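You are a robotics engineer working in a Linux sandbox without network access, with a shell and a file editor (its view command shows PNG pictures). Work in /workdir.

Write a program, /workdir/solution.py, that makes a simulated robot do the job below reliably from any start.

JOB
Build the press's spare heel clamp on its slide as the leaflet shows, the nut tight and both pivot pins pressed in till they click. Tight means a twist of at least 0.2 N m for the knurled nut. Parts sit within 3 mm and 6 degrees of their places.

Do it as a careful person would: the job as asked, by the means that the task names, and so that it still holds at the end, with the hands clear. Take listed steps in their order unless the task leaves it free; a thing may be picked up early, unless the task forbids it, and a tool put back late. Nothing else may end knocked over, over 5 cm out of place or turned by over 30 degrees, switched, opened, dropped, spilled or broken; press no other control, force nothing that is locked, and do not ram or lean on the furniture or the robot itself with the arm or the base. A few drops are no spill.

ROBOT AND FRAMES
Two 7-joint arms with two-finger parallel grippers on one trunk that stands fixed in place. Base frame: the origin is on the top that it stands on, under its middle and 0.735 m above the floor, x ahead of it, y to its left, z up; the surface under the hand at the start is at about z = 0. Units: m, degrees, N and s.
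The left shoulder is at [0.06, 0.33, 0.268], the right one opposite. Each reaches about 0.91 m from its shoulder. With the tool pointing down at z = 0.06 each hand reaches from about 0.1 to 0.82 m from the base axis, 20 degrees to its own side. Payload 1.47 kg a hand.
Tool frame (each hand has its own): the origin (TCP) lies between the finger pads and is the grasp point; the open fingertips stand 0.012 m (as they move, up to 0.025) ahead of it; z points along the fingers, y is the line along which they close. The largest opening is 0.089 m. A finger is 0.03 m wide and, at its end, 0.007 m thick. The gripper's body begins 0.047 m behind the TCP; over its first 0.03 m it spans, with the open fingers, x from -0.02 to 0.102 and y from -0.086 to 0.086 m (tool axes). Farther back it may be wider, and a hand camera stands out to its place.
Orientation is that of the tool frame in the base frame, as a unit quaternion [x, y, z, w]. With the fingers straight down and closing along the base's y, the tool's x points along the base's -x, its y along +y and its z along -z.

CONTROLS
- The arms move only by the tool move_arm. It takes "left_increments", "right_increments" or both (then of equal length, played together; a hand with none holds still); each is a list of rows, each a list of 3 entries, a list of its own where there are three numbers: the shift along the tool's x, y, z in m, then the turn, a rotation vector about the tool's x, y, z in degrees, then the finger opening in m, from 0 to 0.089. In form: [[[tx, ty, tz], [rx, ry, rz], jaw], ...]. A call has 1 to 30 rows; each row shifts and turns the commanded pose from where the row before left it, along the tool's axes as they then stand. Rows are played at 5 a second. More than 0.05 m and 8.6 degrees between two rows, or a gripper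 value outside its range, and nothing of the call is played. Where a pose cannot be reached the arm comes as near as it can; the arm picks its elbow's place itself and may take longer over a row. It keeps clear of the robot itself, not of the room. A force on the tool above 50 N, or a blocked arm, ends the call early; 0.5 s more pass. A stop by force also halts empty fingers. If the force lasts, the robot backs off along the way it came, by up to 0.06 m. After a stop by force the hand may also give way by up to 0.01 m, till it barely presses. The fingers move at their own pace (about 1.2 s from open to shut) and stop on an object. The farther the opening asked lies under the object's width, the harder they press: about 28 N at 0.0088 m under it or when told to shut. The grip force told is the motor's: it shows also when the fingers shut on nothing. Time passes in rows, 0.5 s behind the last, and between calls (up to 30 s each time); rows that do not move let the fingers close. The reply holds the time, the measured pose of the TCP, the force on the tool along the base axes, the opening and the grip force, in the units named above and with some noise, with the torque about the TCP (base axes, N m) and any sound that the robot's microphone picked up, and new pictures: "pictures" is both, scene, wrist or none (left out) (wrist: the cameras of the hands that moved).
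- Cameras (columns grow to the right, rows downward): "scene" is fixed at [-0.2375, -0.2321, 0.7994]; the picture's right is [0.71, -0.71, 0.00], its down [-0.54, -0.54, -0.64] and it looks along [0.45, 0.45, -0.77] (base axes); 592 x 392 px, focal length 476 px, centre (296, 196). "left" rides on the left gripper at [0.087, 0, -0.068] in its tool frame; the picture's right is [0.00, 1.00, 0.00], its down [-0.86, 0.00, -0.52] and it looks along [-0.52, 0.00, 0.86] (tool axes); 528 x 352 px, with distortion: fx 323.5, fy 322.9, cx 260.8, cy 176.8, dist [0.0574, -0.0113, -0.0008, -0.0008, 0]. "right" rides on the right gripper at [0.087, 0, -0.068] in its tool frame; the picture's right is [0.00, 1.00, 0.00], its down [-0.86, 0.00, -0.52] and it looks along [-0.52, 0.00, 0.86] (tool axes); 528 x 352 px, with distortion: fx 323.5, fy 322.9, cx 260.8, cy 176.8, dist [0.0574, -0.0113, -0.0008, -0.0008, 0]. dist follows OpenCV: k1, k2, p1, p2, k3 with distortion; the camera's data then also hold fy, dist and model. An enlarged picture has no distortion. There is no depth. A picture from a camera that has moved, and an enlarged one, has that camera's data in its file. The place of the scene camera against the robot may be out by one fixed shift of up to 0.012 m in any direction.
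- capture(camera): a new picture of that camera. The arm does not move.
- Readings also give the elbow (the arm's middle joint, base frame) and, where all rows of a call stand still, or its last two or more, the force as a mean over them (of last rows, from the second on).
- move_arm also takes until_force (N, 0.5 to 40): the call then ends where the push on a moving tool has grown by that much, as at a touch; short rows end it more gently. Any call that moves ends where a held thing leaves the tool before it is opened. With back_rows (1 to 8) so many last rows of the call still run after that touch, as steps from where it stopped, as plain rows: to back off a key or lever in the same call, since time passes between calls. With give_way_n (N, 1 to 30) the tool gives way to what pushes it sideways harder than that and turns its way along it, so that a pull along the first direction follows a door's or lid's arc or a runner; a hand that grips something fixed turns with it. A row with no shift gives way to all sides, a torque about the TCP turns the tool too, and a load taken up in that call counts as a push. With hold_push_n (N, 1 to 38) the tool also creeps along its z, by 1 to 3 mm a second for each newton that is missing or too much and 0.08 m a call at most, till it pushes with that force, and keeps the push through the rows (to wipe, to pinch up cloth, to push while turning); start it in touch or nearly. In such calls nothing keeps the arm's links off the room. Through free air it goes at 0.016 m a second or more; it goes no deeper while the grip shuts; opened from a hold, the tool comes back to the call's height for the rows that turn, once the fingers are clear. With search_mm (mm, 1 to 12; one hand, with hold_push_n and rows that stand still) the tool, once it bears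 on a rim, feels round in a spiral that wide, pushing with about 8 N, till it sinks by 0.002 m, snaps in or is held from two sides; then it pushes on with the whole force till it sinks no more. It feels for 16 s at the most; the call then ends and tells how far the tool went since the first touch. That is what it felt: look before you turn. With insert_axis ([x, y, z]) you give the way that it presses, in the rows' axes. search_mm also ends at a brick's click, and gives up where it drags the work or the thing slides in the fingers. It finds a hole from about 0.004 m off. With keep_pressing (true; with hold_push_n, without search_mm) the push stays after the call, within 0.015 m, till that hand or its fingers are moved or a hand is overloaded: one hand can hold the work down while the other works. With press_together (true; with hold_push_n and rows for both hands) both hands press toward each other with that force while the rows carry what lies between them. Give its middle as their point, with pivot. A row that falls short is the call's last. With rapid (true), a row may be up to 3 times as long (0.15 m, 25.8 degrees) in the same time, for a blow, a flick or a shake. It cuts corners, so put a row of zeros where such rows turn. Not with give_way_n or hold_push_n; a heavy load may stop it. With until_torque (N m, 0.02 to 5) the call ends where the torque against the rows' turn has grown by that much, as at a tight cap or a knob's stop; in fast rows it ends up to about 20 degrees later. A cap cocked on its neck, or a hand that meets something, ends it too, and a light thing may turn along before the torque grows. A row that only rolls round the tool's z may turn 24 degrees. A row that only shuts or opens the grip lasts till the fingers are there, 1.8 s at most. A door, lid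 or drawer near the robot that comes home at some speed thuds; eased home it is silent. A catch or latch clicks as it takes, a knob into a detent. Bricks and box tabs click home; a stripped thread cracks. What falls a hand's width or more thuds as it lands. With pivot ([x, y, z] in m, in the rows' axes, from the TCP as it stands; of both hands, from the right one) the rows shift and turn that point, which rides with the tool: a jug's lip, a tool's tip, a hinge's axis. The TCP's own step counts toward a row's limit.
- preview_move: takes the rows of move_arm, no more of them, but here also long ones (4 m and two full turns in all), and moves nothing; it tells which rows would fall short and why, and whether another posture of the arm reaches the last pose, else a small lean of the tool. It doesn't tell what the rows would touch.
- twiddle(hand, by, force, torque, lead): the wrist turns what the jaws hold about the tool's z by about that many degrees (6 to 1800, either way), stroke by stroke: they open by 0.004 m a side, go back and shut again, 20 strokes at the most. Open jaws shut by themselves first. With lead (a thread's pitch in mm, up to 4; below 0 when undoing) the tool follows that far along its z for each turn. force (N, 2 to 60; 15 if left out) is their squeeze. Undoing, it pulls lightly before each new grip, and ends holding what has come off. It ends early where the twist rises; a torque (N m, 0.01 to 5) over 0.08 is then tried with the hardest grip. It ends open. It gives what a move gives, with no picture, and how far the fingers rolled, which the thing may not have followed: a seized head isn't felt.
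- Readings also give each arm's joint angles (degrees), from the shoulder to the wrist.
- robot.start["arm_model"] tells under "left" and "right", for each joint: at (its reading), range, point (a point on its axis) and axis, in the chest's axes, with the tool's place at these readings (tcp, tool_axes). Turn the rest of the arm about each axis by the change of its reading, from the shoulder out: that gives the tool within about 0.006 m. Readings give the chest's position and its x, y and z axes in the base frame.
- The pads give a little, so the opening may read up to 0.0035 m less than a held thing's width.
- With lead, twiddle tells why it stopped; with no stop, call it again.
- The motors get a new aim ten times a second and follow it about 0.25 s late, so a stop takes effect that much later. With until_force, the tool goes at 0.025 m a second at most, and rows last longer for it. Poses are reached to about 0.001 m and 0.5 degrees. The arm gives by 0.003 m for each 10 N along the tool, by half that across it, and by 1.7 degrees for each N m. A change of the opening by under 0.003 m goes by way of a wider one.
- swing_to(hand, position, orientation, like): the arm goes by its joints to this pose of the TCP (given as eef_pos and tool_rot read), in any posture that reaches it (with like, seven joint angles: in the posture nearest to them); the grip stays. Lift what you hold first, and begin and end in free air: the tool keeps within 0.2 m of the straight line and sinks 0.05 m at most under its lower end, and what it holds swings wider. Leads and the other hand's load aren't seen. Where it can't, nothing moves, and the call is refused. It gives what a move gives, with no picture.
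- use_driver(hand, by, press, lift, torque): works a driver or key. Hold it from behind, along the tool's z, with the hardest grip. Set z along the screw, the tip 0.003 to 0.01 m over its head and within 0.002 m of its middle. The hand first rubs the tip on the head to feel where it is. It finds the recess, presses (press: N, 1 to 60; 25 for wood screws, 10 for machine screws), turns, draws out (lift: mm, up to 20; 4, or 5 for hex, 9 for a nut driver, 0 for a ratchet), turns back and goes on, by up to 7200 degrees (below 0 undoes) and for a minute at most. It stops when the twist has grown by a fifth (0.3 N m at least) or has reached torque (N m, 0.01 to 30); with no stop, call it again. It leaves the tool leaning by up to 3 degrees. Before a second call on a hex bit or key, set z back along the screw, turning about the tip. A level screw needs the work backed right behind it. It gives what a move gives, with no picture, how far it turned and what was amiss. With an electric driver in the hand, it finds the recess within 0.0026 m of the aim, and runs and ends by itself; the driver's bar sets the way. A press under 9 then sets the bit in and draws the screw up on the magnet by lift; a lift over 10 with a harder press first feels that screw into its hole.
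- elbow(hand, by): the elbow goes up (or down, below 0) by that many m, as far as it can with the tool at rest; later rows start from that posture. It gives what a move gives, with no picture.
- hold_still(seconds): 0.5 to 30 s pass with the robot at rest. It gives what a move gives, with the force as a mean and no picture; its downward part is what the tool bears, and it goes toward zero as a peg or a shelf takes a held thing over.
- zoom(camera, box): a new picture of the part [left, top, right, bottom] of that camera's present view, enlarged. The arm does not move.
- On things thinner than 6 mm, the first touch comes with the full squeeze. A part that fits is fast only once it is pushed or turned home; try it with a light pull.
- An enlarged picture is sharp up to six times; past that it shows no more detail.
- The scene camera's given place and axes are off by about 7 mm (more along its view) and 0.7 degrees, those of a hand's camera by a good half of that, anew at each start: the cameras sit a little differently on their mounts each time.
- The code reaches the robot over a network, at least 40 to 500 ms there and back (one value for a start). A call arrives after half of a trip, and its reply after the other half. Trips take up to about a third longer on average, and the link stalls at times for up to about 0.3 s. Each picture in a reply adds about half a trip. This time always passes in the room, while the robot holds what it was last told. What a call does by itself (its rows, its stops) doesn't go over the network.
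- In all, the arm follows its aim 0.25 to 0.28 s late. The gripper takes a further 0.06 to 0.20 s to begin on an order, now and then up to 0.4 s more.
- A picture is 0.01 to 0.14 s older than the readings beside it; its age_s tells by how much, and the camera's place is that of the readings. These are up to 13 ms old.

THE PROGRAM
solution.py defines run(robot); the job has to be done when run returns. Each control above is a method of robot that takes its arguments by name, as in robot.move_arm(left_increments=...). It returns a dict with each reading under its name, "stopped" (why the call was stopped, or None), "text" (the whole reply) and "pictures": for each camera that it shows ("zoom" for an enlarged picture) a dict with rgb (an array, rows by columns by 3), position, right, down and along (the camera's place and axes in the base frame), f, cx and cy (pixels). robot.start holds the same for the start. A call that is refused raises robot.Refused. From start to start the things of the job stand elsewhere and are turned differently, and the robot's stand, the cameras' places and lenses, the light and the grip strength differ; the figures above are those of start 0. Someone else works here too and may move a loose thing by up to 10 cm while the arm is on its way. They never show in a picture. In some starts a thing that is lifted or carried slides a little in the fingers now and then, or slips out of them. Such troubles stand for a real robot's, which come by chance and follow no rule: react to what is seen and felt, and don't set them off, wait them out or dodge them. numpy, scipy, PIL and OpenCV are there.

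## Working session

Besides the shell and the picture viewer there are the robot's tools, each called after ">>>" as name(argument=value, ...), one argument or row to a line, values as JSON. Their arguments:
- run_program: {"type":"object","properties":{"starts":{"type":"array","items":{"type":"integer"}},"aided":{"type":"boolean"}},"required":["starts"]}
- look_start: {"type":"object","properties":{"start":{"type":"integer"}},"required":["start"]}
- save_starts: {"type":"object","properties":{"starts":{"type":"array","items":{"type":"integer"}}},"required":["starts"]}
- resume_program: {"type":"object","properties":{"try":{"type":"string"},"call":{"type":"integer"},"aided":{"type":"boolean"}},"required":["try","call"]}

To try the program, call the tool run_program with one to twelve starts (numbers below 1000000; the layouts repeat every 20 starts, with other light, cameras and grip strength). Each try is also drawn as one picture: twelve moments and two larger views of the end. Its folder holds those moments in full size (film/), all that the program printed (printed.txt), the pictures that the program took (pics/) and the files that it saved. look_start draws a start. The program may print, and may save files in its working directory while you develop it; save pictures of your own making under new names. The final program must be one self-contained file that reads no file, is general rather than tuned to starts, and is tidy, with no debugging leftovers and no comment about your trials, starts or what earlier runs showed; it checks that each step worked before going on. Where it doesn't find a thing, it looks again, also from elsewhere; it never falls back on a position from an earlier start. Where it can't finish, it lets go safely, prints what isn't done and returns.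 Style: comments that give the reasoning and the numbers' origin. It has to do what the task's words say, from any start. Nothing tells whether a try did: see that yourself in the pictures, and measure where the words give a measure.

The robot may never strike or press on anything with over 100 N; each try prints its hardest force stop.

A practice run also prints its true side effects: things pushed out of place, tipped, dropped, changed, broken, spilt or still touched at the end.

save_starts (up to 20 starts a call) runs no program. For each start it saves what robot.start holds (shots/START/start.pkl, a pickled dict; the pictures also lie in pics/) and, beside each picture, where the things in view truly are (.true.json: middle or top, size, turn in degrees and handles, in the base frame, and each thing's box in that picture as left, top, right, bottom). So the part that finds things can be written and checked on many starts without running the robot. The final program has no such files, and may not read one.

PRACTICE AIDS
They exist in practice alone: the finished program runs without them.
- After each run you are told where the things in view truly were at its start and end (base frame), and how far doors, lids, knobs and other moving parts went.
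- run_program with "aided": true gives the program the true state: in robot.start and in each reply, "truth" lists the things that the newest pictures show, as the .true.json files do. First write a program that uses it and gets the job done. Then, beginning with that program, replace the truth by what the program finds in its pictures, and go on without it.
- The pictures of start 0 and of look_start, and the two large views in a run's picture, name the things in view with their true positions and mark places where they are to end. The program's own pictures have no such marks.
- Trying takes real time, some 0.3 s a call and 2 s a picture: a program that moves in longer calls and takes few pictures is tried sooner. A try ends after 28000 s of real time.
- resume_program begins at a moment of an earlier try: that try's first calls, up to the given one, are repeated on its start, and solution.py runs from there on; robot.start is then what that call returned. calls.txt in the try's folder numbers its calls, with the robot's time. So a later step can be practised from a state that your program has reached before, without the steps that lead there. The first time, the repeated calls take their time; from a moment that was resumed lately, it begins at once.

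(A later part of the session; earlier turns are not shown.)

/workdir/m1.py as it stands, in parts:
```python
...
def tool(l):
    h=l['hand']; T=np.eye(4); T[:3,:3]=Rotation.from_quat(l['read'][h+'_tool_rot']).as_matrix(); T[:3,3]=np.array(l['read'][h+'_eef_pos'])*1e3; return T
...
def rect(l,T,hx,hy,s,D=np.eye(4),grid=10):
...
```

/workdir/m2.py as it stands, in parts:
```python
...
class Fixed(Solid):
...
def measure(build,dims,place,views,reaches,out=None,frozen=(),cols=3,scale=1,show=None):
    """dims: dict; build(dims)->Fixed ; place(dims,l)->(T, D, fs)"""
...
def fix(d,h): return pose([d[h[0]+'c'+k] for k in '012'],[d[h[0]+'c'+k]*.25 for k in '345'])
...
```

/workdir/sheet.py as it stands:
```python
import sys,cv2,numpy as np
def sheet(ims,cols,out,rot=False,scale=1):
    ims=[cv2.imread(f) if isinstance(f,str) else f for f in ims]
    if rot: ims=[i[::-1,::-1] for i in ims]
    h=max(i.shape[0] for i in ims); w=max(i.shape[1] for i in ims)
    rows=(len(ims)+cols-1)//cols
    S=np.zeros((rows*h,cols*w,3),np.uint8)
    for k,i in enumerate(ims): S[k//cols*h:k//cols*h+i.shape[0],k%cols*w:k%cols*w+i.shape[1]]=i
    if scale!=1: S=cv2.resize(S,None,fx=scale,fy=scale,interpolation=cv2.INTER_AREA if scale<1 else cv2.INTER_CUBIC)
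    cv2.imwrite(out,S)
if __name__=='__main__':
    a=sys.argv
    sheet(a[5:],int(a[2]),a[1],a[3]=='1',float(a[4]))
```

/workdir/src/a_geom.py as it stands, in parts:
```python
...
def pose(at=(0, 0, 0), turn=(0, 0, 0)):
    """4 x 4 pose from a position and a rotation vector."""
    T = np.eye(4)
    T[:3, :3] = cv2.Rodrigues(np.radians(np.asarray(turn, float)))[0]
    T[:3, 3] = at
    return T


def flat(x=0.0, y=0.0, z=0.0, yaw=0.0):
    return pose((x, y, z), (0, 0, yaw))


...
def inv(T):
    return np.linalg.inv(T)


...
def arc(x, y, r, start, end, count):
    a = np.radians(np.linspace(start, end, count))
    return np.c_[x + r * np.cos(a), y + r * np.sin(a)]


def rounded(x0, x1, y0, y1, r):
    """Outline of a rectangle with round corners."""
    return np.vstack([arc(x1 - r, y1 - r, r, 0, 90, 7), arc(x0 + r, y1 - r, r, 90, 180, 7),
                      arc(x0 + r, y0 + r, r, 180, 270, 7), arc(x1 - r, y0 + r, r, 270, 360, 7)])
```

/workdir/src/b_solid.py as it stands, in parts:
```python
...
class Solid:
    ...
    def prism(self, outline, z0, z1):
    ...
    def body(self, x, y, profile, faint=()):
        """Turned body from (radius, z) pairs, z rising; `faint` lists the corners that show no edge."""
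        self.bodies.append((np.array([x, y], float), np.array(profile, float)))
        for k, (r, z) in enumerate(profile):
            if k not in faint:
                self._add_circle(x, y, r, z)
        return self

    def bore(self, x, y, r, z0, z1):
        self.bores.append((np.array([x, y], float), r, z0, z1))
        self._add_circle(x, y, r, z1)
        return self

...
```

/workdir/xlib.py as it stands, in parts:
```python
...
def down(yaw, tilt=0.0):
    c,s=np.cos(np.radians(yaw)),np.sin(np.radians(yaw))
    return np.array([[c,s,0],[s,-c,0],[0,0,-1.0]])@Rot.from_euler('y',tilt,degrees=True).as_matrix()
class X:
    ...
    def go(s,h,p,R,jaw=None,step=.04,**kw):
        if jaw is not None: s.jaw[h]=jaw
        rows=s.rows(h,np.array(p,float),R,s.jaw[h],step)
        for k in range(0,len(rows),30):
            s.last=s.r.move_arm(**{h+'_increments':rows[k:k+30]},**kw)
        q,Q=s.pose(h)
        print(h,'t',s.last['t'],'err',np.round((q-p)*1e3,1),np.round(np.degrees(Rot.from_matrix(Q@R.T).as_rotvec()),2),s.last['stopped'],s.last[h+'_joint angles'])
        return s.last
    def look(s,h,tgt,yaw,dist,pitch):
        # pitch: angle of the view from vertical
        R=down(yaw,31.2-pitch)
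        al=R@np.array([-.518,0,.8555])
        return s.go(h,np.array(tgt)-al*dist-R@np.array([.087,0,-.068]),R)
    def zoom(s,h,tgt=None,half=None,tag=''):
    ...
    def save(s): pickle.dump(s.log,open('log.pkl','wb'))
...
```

View /workdir/pics/a.png

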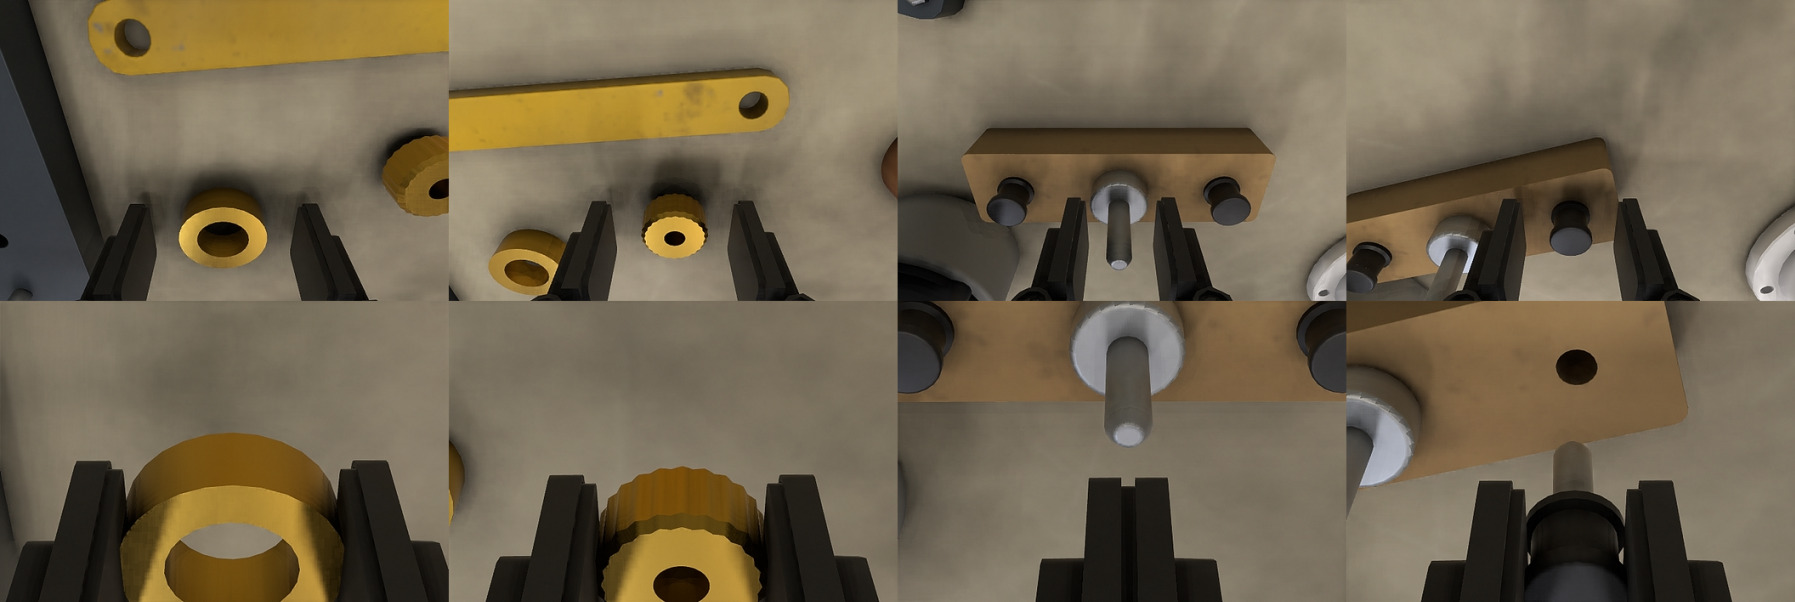

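```bash
cd /workdir; cat > m3.py <<'E'
from m2 import *
import m1,m2
L2=pickle.load(open('runs/006_start0/log.pkl','rb'))
if __name__=='__main__':
    d=pickle.load(open('plate.pkl','rb'))
    pl=lambda d,l:(pose([d['X'],d['Y'],0],[d['tx'],d['ty'],d['A']]),fix(d,l['hand']),1+d['fs']/100)
    V=[l for l in L+L2 if l['tag']=='plate' and l['hand']=='right']
    lk=[k for k in d if k[:2]=='lc']
    d=measure(plate,d,pl,V,[4,4,3,3,2,2,1.5,1,1,.7,.7],frozen=['tx','ty','fs']+lk)
    for k in lk: d[k]=0
    d=measure(plate,d,pl,[l for l in L if l['tag']=='plate' and l['hand']=='left'],[6,6,4,4,3,3,2,2,1.5,1,1,.7,.7],frozen=[k for k in d if k not in lk])
    pickle.dump(d,open('plate2.pkl','wb'))
    measure(plate,d,pl,V,[1,.7,.7,.7],frozen=lk)
    old=cam
    def cam2(l):
        T=old(l); M=pose([86.4,0,-67.2]); M[:3,:3]=np.array([[0,1,0],[-.856,0,-.517],[-.517,0,.856]]).T
        t=T@inv(M); t[:3,3]=tool(l)[:3,3]; return t@M
    m1.cam=m2.cam=cam2
    measure(plate,d,pl,V,[1,.7,.7,.7],frozen=lk+['tx','ty','fs'])
E
python3 m3.py | sed "s/'//g"
```

```text
med res 0.155 [0.12, 0.08, 0.15, 0.14, 0.08, 0.11, 0.22, 0.12, 0.21, 0.11, 0.15, 0.15, 0.09, 0.15, 0.15, 0.14, 0.08, 0.13, 0.15, 0.08, 0.1, 0.21, 0.14, 0.18, 0.22, 0.14, 0.16, 0.15, 0.21, 0.19, 0.31, 0.13]
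{X: 220.03, Y: 84.41, A: 0.0, tx: 0.0, ty: 0.0, fs: 0.0, z0: -0.37, H: 17.14, x0: -61.87, x1: 127.96, w: 97.96, br: 9.95, bh: 25.42, bi: 5.08, sx: 70.97, sr: 3.83, sh: 43.53, st: 2.96, hx: 19.93, hy: 68.01, hr: 4.24, dx: -14.14, dy: 65.95, dr: 3.97, dh: 27.94, dt: 1.85, r0: 56.0, r1: 87.88, ri: 18.59, ro: 22.51, rh: 24.27, b0: -52.33, b1: 117.65, by: 87.98, bb: 3.78, bz: 19.89, lc0: -2.23, lc1: -2.52, lc2: 8.9, lc3: 1.34, lc4: -0.54, lc5: -1.51, rc0: -0.66, rc1: -4.73, rc2: -0.32, rc3: 0.55, rc4: 0.11, rc5: 0.16}
med res 0.343 [0.21, 0.35, 0.44, 0.46]
{X: 220.03, Y: 84.41, A: 0.0, tx: 0.0, ty: 0.0, fs: 0.0, z0: -0.37, H: 17.14, x0: -61.87, x1: 127.96, w: 97.96, br: 9.95, bh: 25.42, bi: 5.08, sx: 70.97, sr: 3.83, sh: 43.53, st: 2.96, hx: 19.93, hy: 68.01, hr: 4.24, dx: -14.14, dy: 65.95, dr: 3.97, dh: 27.94, dt: 1.85, r0: 56.0, r1: 87.88, ri: 18.59, ro: 22.51, rh: 24.27, b0: -52.33, b1: 117.65, by: 87.98, bb: 3.78, bz: 19.89, lc0: -2.44, lc1: -2.3, lc2: 0.16, lc3: 1.8, lc4: -0.4, lc5: -2.19, rc0: -0.66, rc1: -4.73, rc2: -0.32, rc3: 0.55, rc4: 0.11, rc5: 0.16}
med res 0.151 [0.11, 0.07, 0.14, 0.15, 0.08, 0.12, 0.17, 0.09, 0.18, 0.11, 0.13, 0.15, 0.1, 0.14, 0.15, 0.13, 0.1, 0.12, 0.13, 0.07, 0.11, 0.22, 0.13, 0.15, 0.22, 0.14, 0.15, 0.16, 0.23, 0.16, 0.3, 0.14]
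{X: 220.09, Y: 84.4, A: -0.01, tx: -0.05, ty: -0.12, fs: -0.04, z0: -0.49, H: 17.13, x0: -61.99, x1: 127.83, w: 97.93, br: 9.95, bh: 25.45, bi: 5.08, sx: 70.98, sr: 3.84, sh: 43.41, st: 2.96, hx: 19.91, hy: 68.0, hr: 4.24, dx: -14.14, dy: 65.94, dr: 3.96, dh: 27.98, dt: 1.85, r0: 55.99, r1: 87.86, ri: 18.6, ro: 22.51, rh: 24.14, b0: -52.35, b1: 117.62, by: 87.97, bb: 3.79, bz: 19.86, lc0: -2.44, lc1: -2.3, lc2: 0.16, lc3: 1.8, lc4: -0.4, lc5: -2.19, rc0: -0.65, rc1: -4.7, rc2: -0.22, rc3: 0.57, rc4: 0.1, rc5: 0.21}
med res 0.154 [0.14, 0.09, 0.1, 0.19, 0.19, 0.15, 0.12, 0.06, 0.11, 0.1, 0.11, 0.12, 0.15, 0.05, 0.08, 0.16, 0.14, 0.16, 0.11, 0.14, 0.17, 0.37, 0.14, 0.26, 0.16, 0.11, 0.19, 0.17, 0.16, 0.18, 0.17, 0.12]
{X: 220.18, Y: 84.8, A: -0.14, tx: 0.0, ty: 0.0, fs: 0.0, z0: 0.44, H: 17.9, x0: -61.81, x1: 128.02, w: 97.92, br: 9.94, bh: 26.08, bi: 5.1, sx: 70.99, sr: 3.84, sh: 44.11, st: 2.98, hx: 19.97, hy: 67.98, hr: 4.26, dx: -14.1, dy: 65.98, dr: 3.96, dh: 28.69, dt: 1.87, r0: 56.06, r1: 87.95, ri: 18.59, ro: 22.51, rh: 24.93, b0: -52.22, b1: 117.75, by: 87.93, bb: 3.79, bz: 20.66, lc0: -2.44, lc1: -2.3, lc2: 0.16, lc3: 1.8, lc4: -0.4, lc5: -2.19, rc0: -0.53, rc1: -4.61, rc2: -0.94, rc3: 0.52, rc4: -0.03, rc5: 0.68}
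```

```bash
cd /workdir; cat > m4.py <<'E'
from m3 import *
P=pickle.load(open('plate2.pkl','rb'))
if __name__=='__main__':
    sheet([rect(L[42],flat(280,231,14,-8),90,40,5,fix(P,'left')),rect(L[52],flat(219,454,36,-15),70,45,5,fix(P,'left'))],2,'pics/a.png')
E
python3 m4.py
```

```text
(no output)
```

View /workdir/pics/a.png

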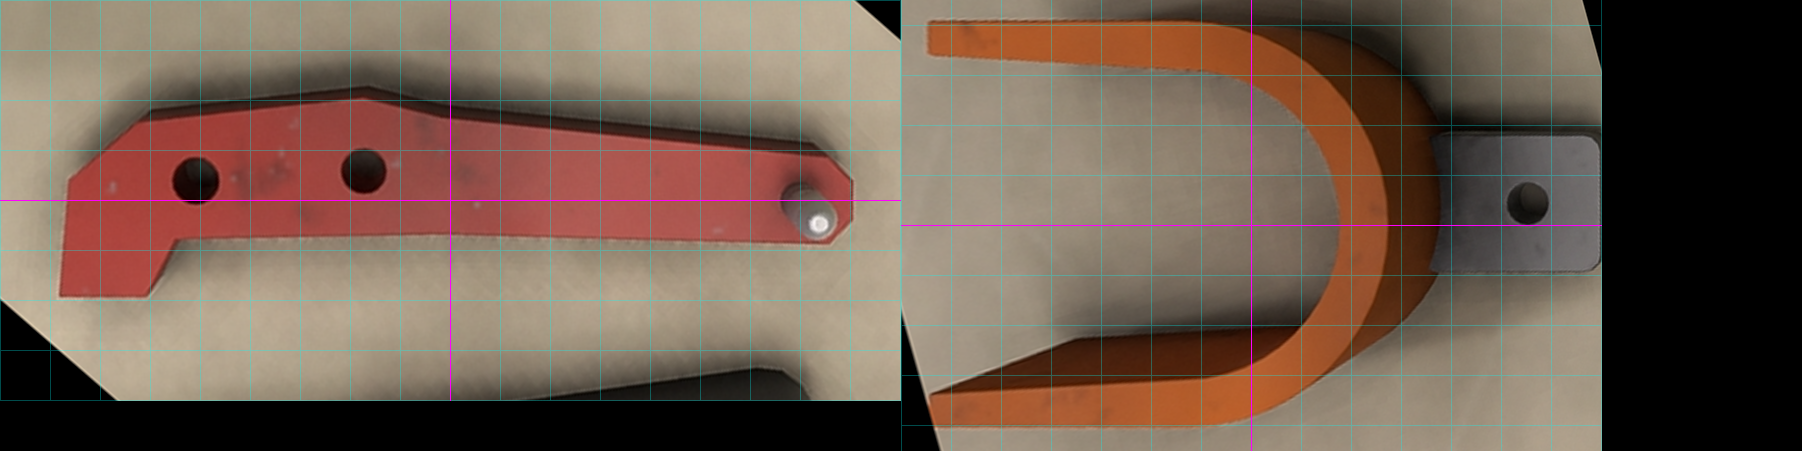

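```bash
cd /workdir; cat > m5.py <<'E'
from m4 import *
import m1,m2
old=cam
def cam2(l):
    T=old(l); M=pose([86.4,0,-67.2] if l['hand']=='right' else [86.6,0,-68.5]); M[:3,:3]=np.array([[0,1,0],[-.856,0,-.517],[-.517,0,.856]]).T
    t=T@inv(M); t[:3,3]=(tool(l)[:3,3]+t[:3,3])/2; return t@M
m1.cam=m2.cam=cam2
pl=lambda d,l:(pose([d['X'],d['Y'],0],[d['tx'],d['ty'],d['A']]),fix(d,l['hand']),1+d['fs']/100)
P=measure(plate,P,pl,[l for l in L+L2 if l['tag']=='plate'],[1,.7,.7],frozen=['tx','ty','fs'])
def tagged(*t): return [l for l in L+L2 if l['tag'] in t]
def run(name,build,d,V,frozen=(),reaches=(3,3,2,2,1.5,1,1,.7,.7,.5)):
    ids={id(l):i for i,l in enumerate(V)}
    for i in range(len(V)): d.update({f'_{i}{k}':0 for k in 'xy'})
    place=lambda d,l:(flat(d['X'],d['Y'],0,d.get('A',0)),fix(P,l['hand'])@pose([d[f'_{ids[id(l)]}{k}']*.03 for k in 'xy']+[0]),1)
    print(name); return measure(build,d,place,V,reaches,f'pics/m_{name}.png',frozen=frozen,show=[0,len(V)-1],cols=1,scale=.6)
vs=[(-61.5,-25.3),(-59.7,-2),(-46,9.7),(0,14.6),(15.8,10.7),(94,2.8),(99,-2),(99,-10),(94,-14.8),(15.8,-12.8),(-38,-14),(-44,-25.3)]
def arm(d,s=1):
    S=Fixed(1.5).prism([(d[f'x{i}'],s*d[f'y{i}']) for i in range(12)],0,d['H']).bore(0,0,d['r0'],0,d['H']).bore(d['hx'],s*-2,d['r1'],0,d['H'])
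    return S.body(d['sx'],s*d['sy'],[(d['sr'],d['H']),(d['sr'],d['sh']-3),(d['st'],d['sh'])],faint=(1,))
d=dict(X=263.5,Y=239,A=-8,H=12,r0=4.5,r1=4.6,hx=-34,sx=88.7,sy=-6,sr=4,sh=27,st=2); d.update({f'{k}{i}':v[j] for i,v in enumerate(vs) for j,k in enumerate('xy')})
run('red',arm,d,tagged('red'))
def band(d):
    o=np.vstack([[(d['e'],-d['eo'])],arc(d['c'],0,d['ro'],-90,90,37),[(d['e'],d['eo']),(d['e'],d['ei'])],arc(d['ci'],0,d['ri'],90,-90,37),[(d['e'],-d['ei'])]])
    return Fixed(2).prism(o,0,d['H']).prism(rounded(-26,d['t1'],-d['tw'],d['tw'],4),0,d['th']).bore(0,0,d['r'],0,d['th'])
run('band',band,dict(X=219+49*.966,Y=454-49*.259,A=-15,e=-114,eo=41,ei=34,c=-62,ci=-62,ro=41,ri=31,H=36,t1=16,tw=16,th=6,r=4.6),tagged('band'))
run('bar',lambda d:Fixed(2).prism(rounded(-d['l'],d['l'],-d['w'],d['w'],d['w']-.01),0,d['H']).bore(d['h'],0,d['r'],0,d['H']).bore(-d['h'],0,d['r'],0,d['H']),dict(X=315,Y=-106,A=-86,l=74,w=10,H=10,h=62,r=5),tagged('bar'))
run('ring',lambda d:Fixed(1).body(0,0,[(d['R'],0),(d['R'],d['H'])]).bore(0,0,d['r'],0,d['H']),dict(X=233,Y=-69,R=18,r=10.5,H=12),tagged('ring'))
run('nut',lambda d:Fixed(1).body(0,0,[(d['R'],d['z0']),(d['R'],d['h']),(d['R2'],d['H'])]).bore(0,0,d['r'],0,d['H']),dict(X=265,Y=-142,z0=1,R=13.7,R2=12.5,r=4.2,h=16,H=18),tagged('nut'))
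run('last',lambda d:Fixed(1).body(0,0,[(d['R'],d['z0']),(d['R'],d['h']-1),(d['r'],d['h']),(d['r'],d['H']-3),(d['t'],d['H'])]),dict(X=102.3,Y=-99.6,z0=28,R=14,h=38,r=5,t=3,H=72),tagged('last')[::-1][1:]+tagged('last')[-1:])
run('pivot',lambda d:Fixed(1).body(0,0,[(d['R'],d['z0']),(d['R'],d['h']),(d['r'],d['h']),(d['r'],d['h2']),(d['R2'],d['h2']),(d['R2'],d['H']-1),(d['t'],d['H'])]),dict(X=116,Y=-150,z0=28,R=9,h=30,r=7,h2=40,R2=9,t=8,H=44),tagged('pivot')[::-1][1:]+tagged('pivot')[-1:],reaches=(1.5,1,1,1,.7,.7,.5,.5))
run('block',lambda d:Fixed(2).prism(rounded(-d['l'],d['l'],-d['w'],d['w'],4),0,d['H']),dict(X=102,Y=-100,A=-75,l=75,w=22,H=28),tagged('block'))
sheet([f'pics/m_{n}.png' for n in ('red','band','bar','nut','last','pivot')],6,'pics/a.png')
E
python3 m5.py | sed "s/'//g; s/, _0x.*//"
```

```text
med res 0.149 [0.12, 0.07, 0.14, 0.12, 0.08, 0.11, 0.16, 0.07, 0.13, 0.11, 0.12, 0.14, 0.11, 0.07, 0.11, 0.15, 0.15, 0.13, 0.12, 0.1, 0.11, 0.14, 0.18, 0.19, 0.29, 0.28, 0.12, 0.2, 0.2, 0.1, 0.17, 0.13, 0.18, 0.19, 0.26, 0.12]
{X: 220.11, Y: 84.62, A: -0.07, tx: 0.0, ty: 0.0, fs: 0.0, z0: 0.06, H: 17.67, x0: -61.84, x1: 128.01, w: 97.94, br: 9.94, bh: 25.91, bi: 5.07, sx: 70.97, sr: 3.83, sh: 43.95, st: 2.98, hx: 19.95, hy: 68.0, hr: 4.24, dx: -14.13, dy: 65.97, dr: 3.96, dh: 28.45, dt: 1.88, r0: 56.02, r1: 87.92, ri: 18.6, ro: 22.52, rh: 24.73, b0: -52.26, b1: 117.73, by: 87.96, bb: 3.81, bz: 20.43, lc0: -2.38, lc1: -2.9, lc2: -0.35, lc3: 1.29, lc4: -0.53, lc5: -1.71, rc0: -0.61, rc1: -4.62, rc2: -0.78, rc3: 0.54, rc4: 0.05, rc5: 0.43}
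red
med res 0.051 [0.03, 0.06, 0.07, 0.06]
{X: 262.94, Y: 238.57, A: -8.1, H: 11.53, r0: 4.49, r1: 4.65, hx: -34.01, sx: 88.0, sy: -5.96, sr: 3.96, sh: 26.19, st: 1.6, x0: -61.79, y0: -25.6, x1: -59.73, y1: -1.7, x2: -45.71, y2: 9.84, x3: -0.18, y3: 14.86, x4: 15.38, y4: 10.96, x5: 94.56, y5: 2.75, x6: 99.05, y6: -1.94, x7: 98.94, y7: -9.9, x8: 94.1, y8: -14.89, x9: 15.85, y9: -12.91, x10: -38.11, y10: -13.88, x11: -44.13, y11: -25.63
band
med res 0.06 [0.07, 0.07, 0.07, 0.04]
{X: 265.22, Y: 441.74, A: -15.06, e: -112.86, eo: 40.84, ei: 34.14, c: -61.04, ci: -61.08, ro: 40.82, ri: 31.15, H: 35.54, t1: 16.61, tw: 15.69, th: 9.7, r: 4.78
bar
med res 0.041 [0.05, 0.04, 0.04]
{X: 314.9, Y: -106.0, A: -85.63, l: 74.13, w: 9.82, H: 9.44, h: 62.07, r: 4.9
ring
med res 0.024 [0.02, 0.03, 0.03]
{X: 233.14, Y: -68.97, R: 17.9, r: 10.52, H: 11.98
nut
med res 0.103 [0.09, 0.12, 0.1]
{X: 264.57, Y: -141.84, z0: 3.61, R: 12.23, R2: 12.25, r: 4.38, h: 17.76, H: 17.75
last
med res 0.097 [0.09, 0.08, 0.14]
{X: 102.29, Y: -99.73, z0: 26.97, R: 13.19, h: 39.93, r: 4.98, t: 2.63, H: 71.5
pivot
med res 0.044 [0.04, 0.05, 0.05]
{X: 115.63, Y: -150.06, z0: 27.72, R: 8.99, h: 29.7, r: 7.39, h2: 40.67, R2: 8.94, t: 8.52, H: 43.58
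block
med res 0.038 [0.04, 0.04, 0.04]
{X: 102.45, Y: -99.78, A: -75.18, l: 74.89, w: 21.94, H: 27.84
```

View /workdir/pics/a.png

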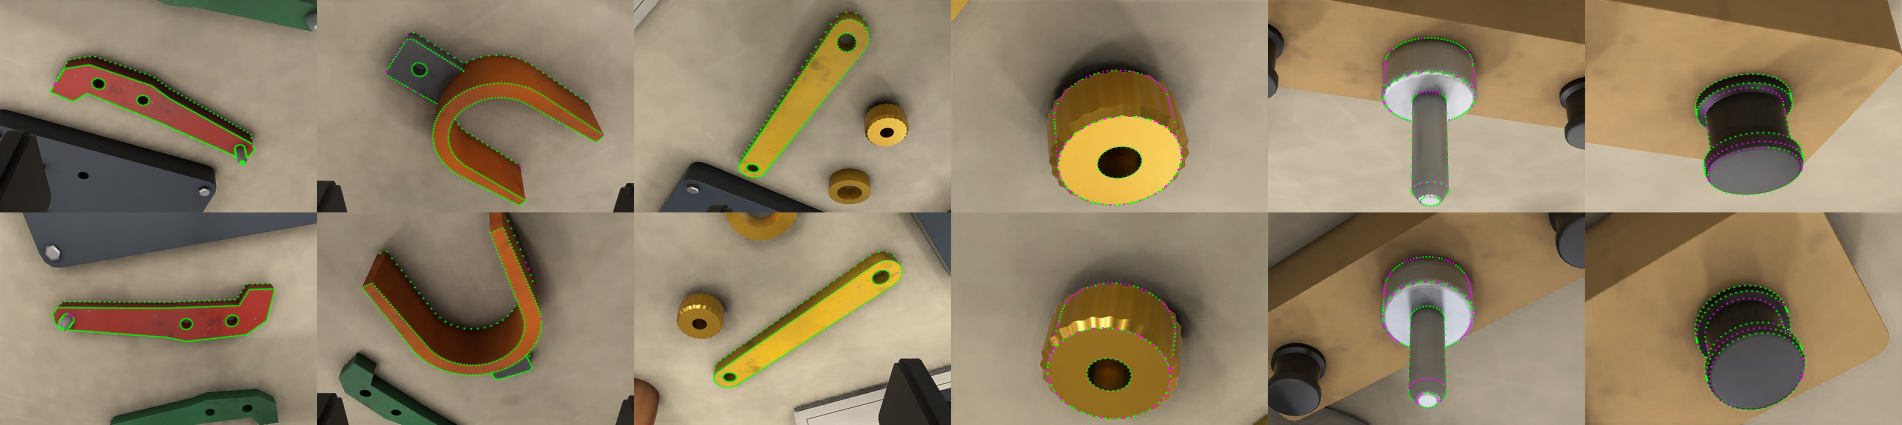

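```bash
cd /workdir
cat xlib.py > solution.py; cat >> solution.py <<'E'
def run(robot):
    x=X(robot)
    x.go('left',[.33,.33,.33],down(120))
    x.go('right',[.33,0,.33],down(180))
    x.go('right',[.3,-.05,.2],down(90))
    x.look('left',[.3,-.05,.25],90,.3,80)
    for yaw,j in ((90,.089),(90,.03),(0,.03)):
        x.go('right',[.3,-.05,.2],down(yaw),j); x.last=robot.hold_still(seconds=1)
        x.zoom('left',[.3,-.05,.215],.055); x.zoom('left')
    x.save()
E
```

```text
(no output)
```

>>> run_program(
  starts=[0],
)

```text
start 0: the program ran to its end; ended at 27 s after 16 calls; force stops 0; side effects: none; picture: runs/007_start0/film.png
truly, at the start (base frame, m): height ring middle [0.233, -0.069, 0.006], turned 167.0 degrees; last pin middle [0.102, -0.1, 0.038], turned -165.0 degrees; heel band middle [0.219, 0.454, 0.018], turned -105.0 degrees; clamp arm middle [0.28, 0.231, 0.014], turned -98.0 degrees; clamp arm middle [0.273, 0.337, 0.014], turned -88.0 degrees; tie bar middle [0.315, -0.106, 0.005], turned -86.0 degrees; knurled nut middle [0.265, -0.142, 0.009], turned -143.0 degrees; pivot pin middle [0.089, -0.049, 0.024], turned -165.0 degrees; pivot pin middle [0.116, -0.15, 0.024], turned -165.0 degrees; heel clamp leaflet middle [0.537, 0.016, 0.133], turned -105.0 degrees
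truly, at the end (base frame, m): height ring middle [0.233, -0.069, 0.006], turned 167.0 degrees; last pin middle [0.102, -0.1, 0.038], turned -165.0 degrees; heel band middle [0.219, 0.454, 0.018], turned -105.0 degrees; clamp arm middle [0.28, 0.231, 0.014], turned -98.0 degrees; clamp arm middle [0.273, 0.337, 0.014], turned -88.0 degrees; tie bar middle [0.315, -0.106, 0.005], turned -86.0 degrees; knurled nut middle [0.265, -0.142, 0.009], turned -143.0 degrees; pivot pin middle [0.089, -0.049, 0.024], turned -165.0 degrees; pivot pin middle [0.116, -0.15, 0.024], turned -165.0 degrees; heel clamp leaflet middle [0.537, 0.016, 0.133], turned -105.0 degrees; cedar heel block middle [0.292, -0.256, 0.025], turned 4.0 degrees; pin block middle [0.102, -0.1, 0.014], turned -75.0 degrees; brass tube middle [0.214, -0.39, 0.018], turned 180.0 degrees; brass tube middle [0.174, -0.39, 0.018], turned 180.0 degrees; tube rest middle [0.195, -0.39, 0.009], turned -90.0 degrees
left t 2.7 err [-0.6 -0.3 -0.1] [-0.21 -0.14 -0.  ] None [-28.0, -44.3, 18.1, 134.9, 12.8, 88.0, 104.7]
right t 4.8 err [-0.7 -1.2 -0.9] [0. 0. 0.] None [34.7, -10.9, 14.4, 111.6, 2.7, 79.0, -131.6]
right t 8.4 err [0.6 1.4 0.5] [0.   0.16 0.16] None [25.0, -18.7, 22.9, 139.1, 8.6, 58.7, -47.8]
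left t 11.2 err [ 1.9  0.4 -0.1] [0.13 0.32 0.12] None [-4.6, -48.4, 6.2, 151.8, 54.0, 82.4, 79.0]
right t 12.7 err [0.  0.2 0.4] [-0.   -0.16 -0.16] None [25.0, -19.2, 22.9, 139.5, 8.5, 58.5, -47.5]
right t 17.4 err [ 0.5 -0.4  0.2] [-0.   -0.16 -0.16] None [25.0, -19.1, 22.9, 139.5, 8.5, 58.5, -47.6]
right t 23.8 err [-0.4 -0.3 -0.7] [ 0.11  0.23 -0.11] None [11.3, -21.7, 35.4, 139.4, 14.6, 59.5, 37.2]
```

```bash
cd /workdir; cat > t.py <<'E'
from m4 import *
G=pickle.load(open('runs/007_start0/log.pkl','rb'))
def T(l,dz): return pose(np.array(l['read']['right_eef_pos'])*1e3+[0,8,dz])@pose(turn=(90,0,0))
sheet([rect(G[2],T(G[2],20),60,50,5,fix(P,'left')),rect(G[4],T(G[4],20),60,50,5,fix(P,'left')),rect(G[1],T(G[1],80),150,125,2,fix(P,'left'),20),rect(G[5],T(G[5],80),150,125,2,fix(P,'left'),20)],2,'pics/a.png')
E
python3 t.py
```

```text
(no output)
```

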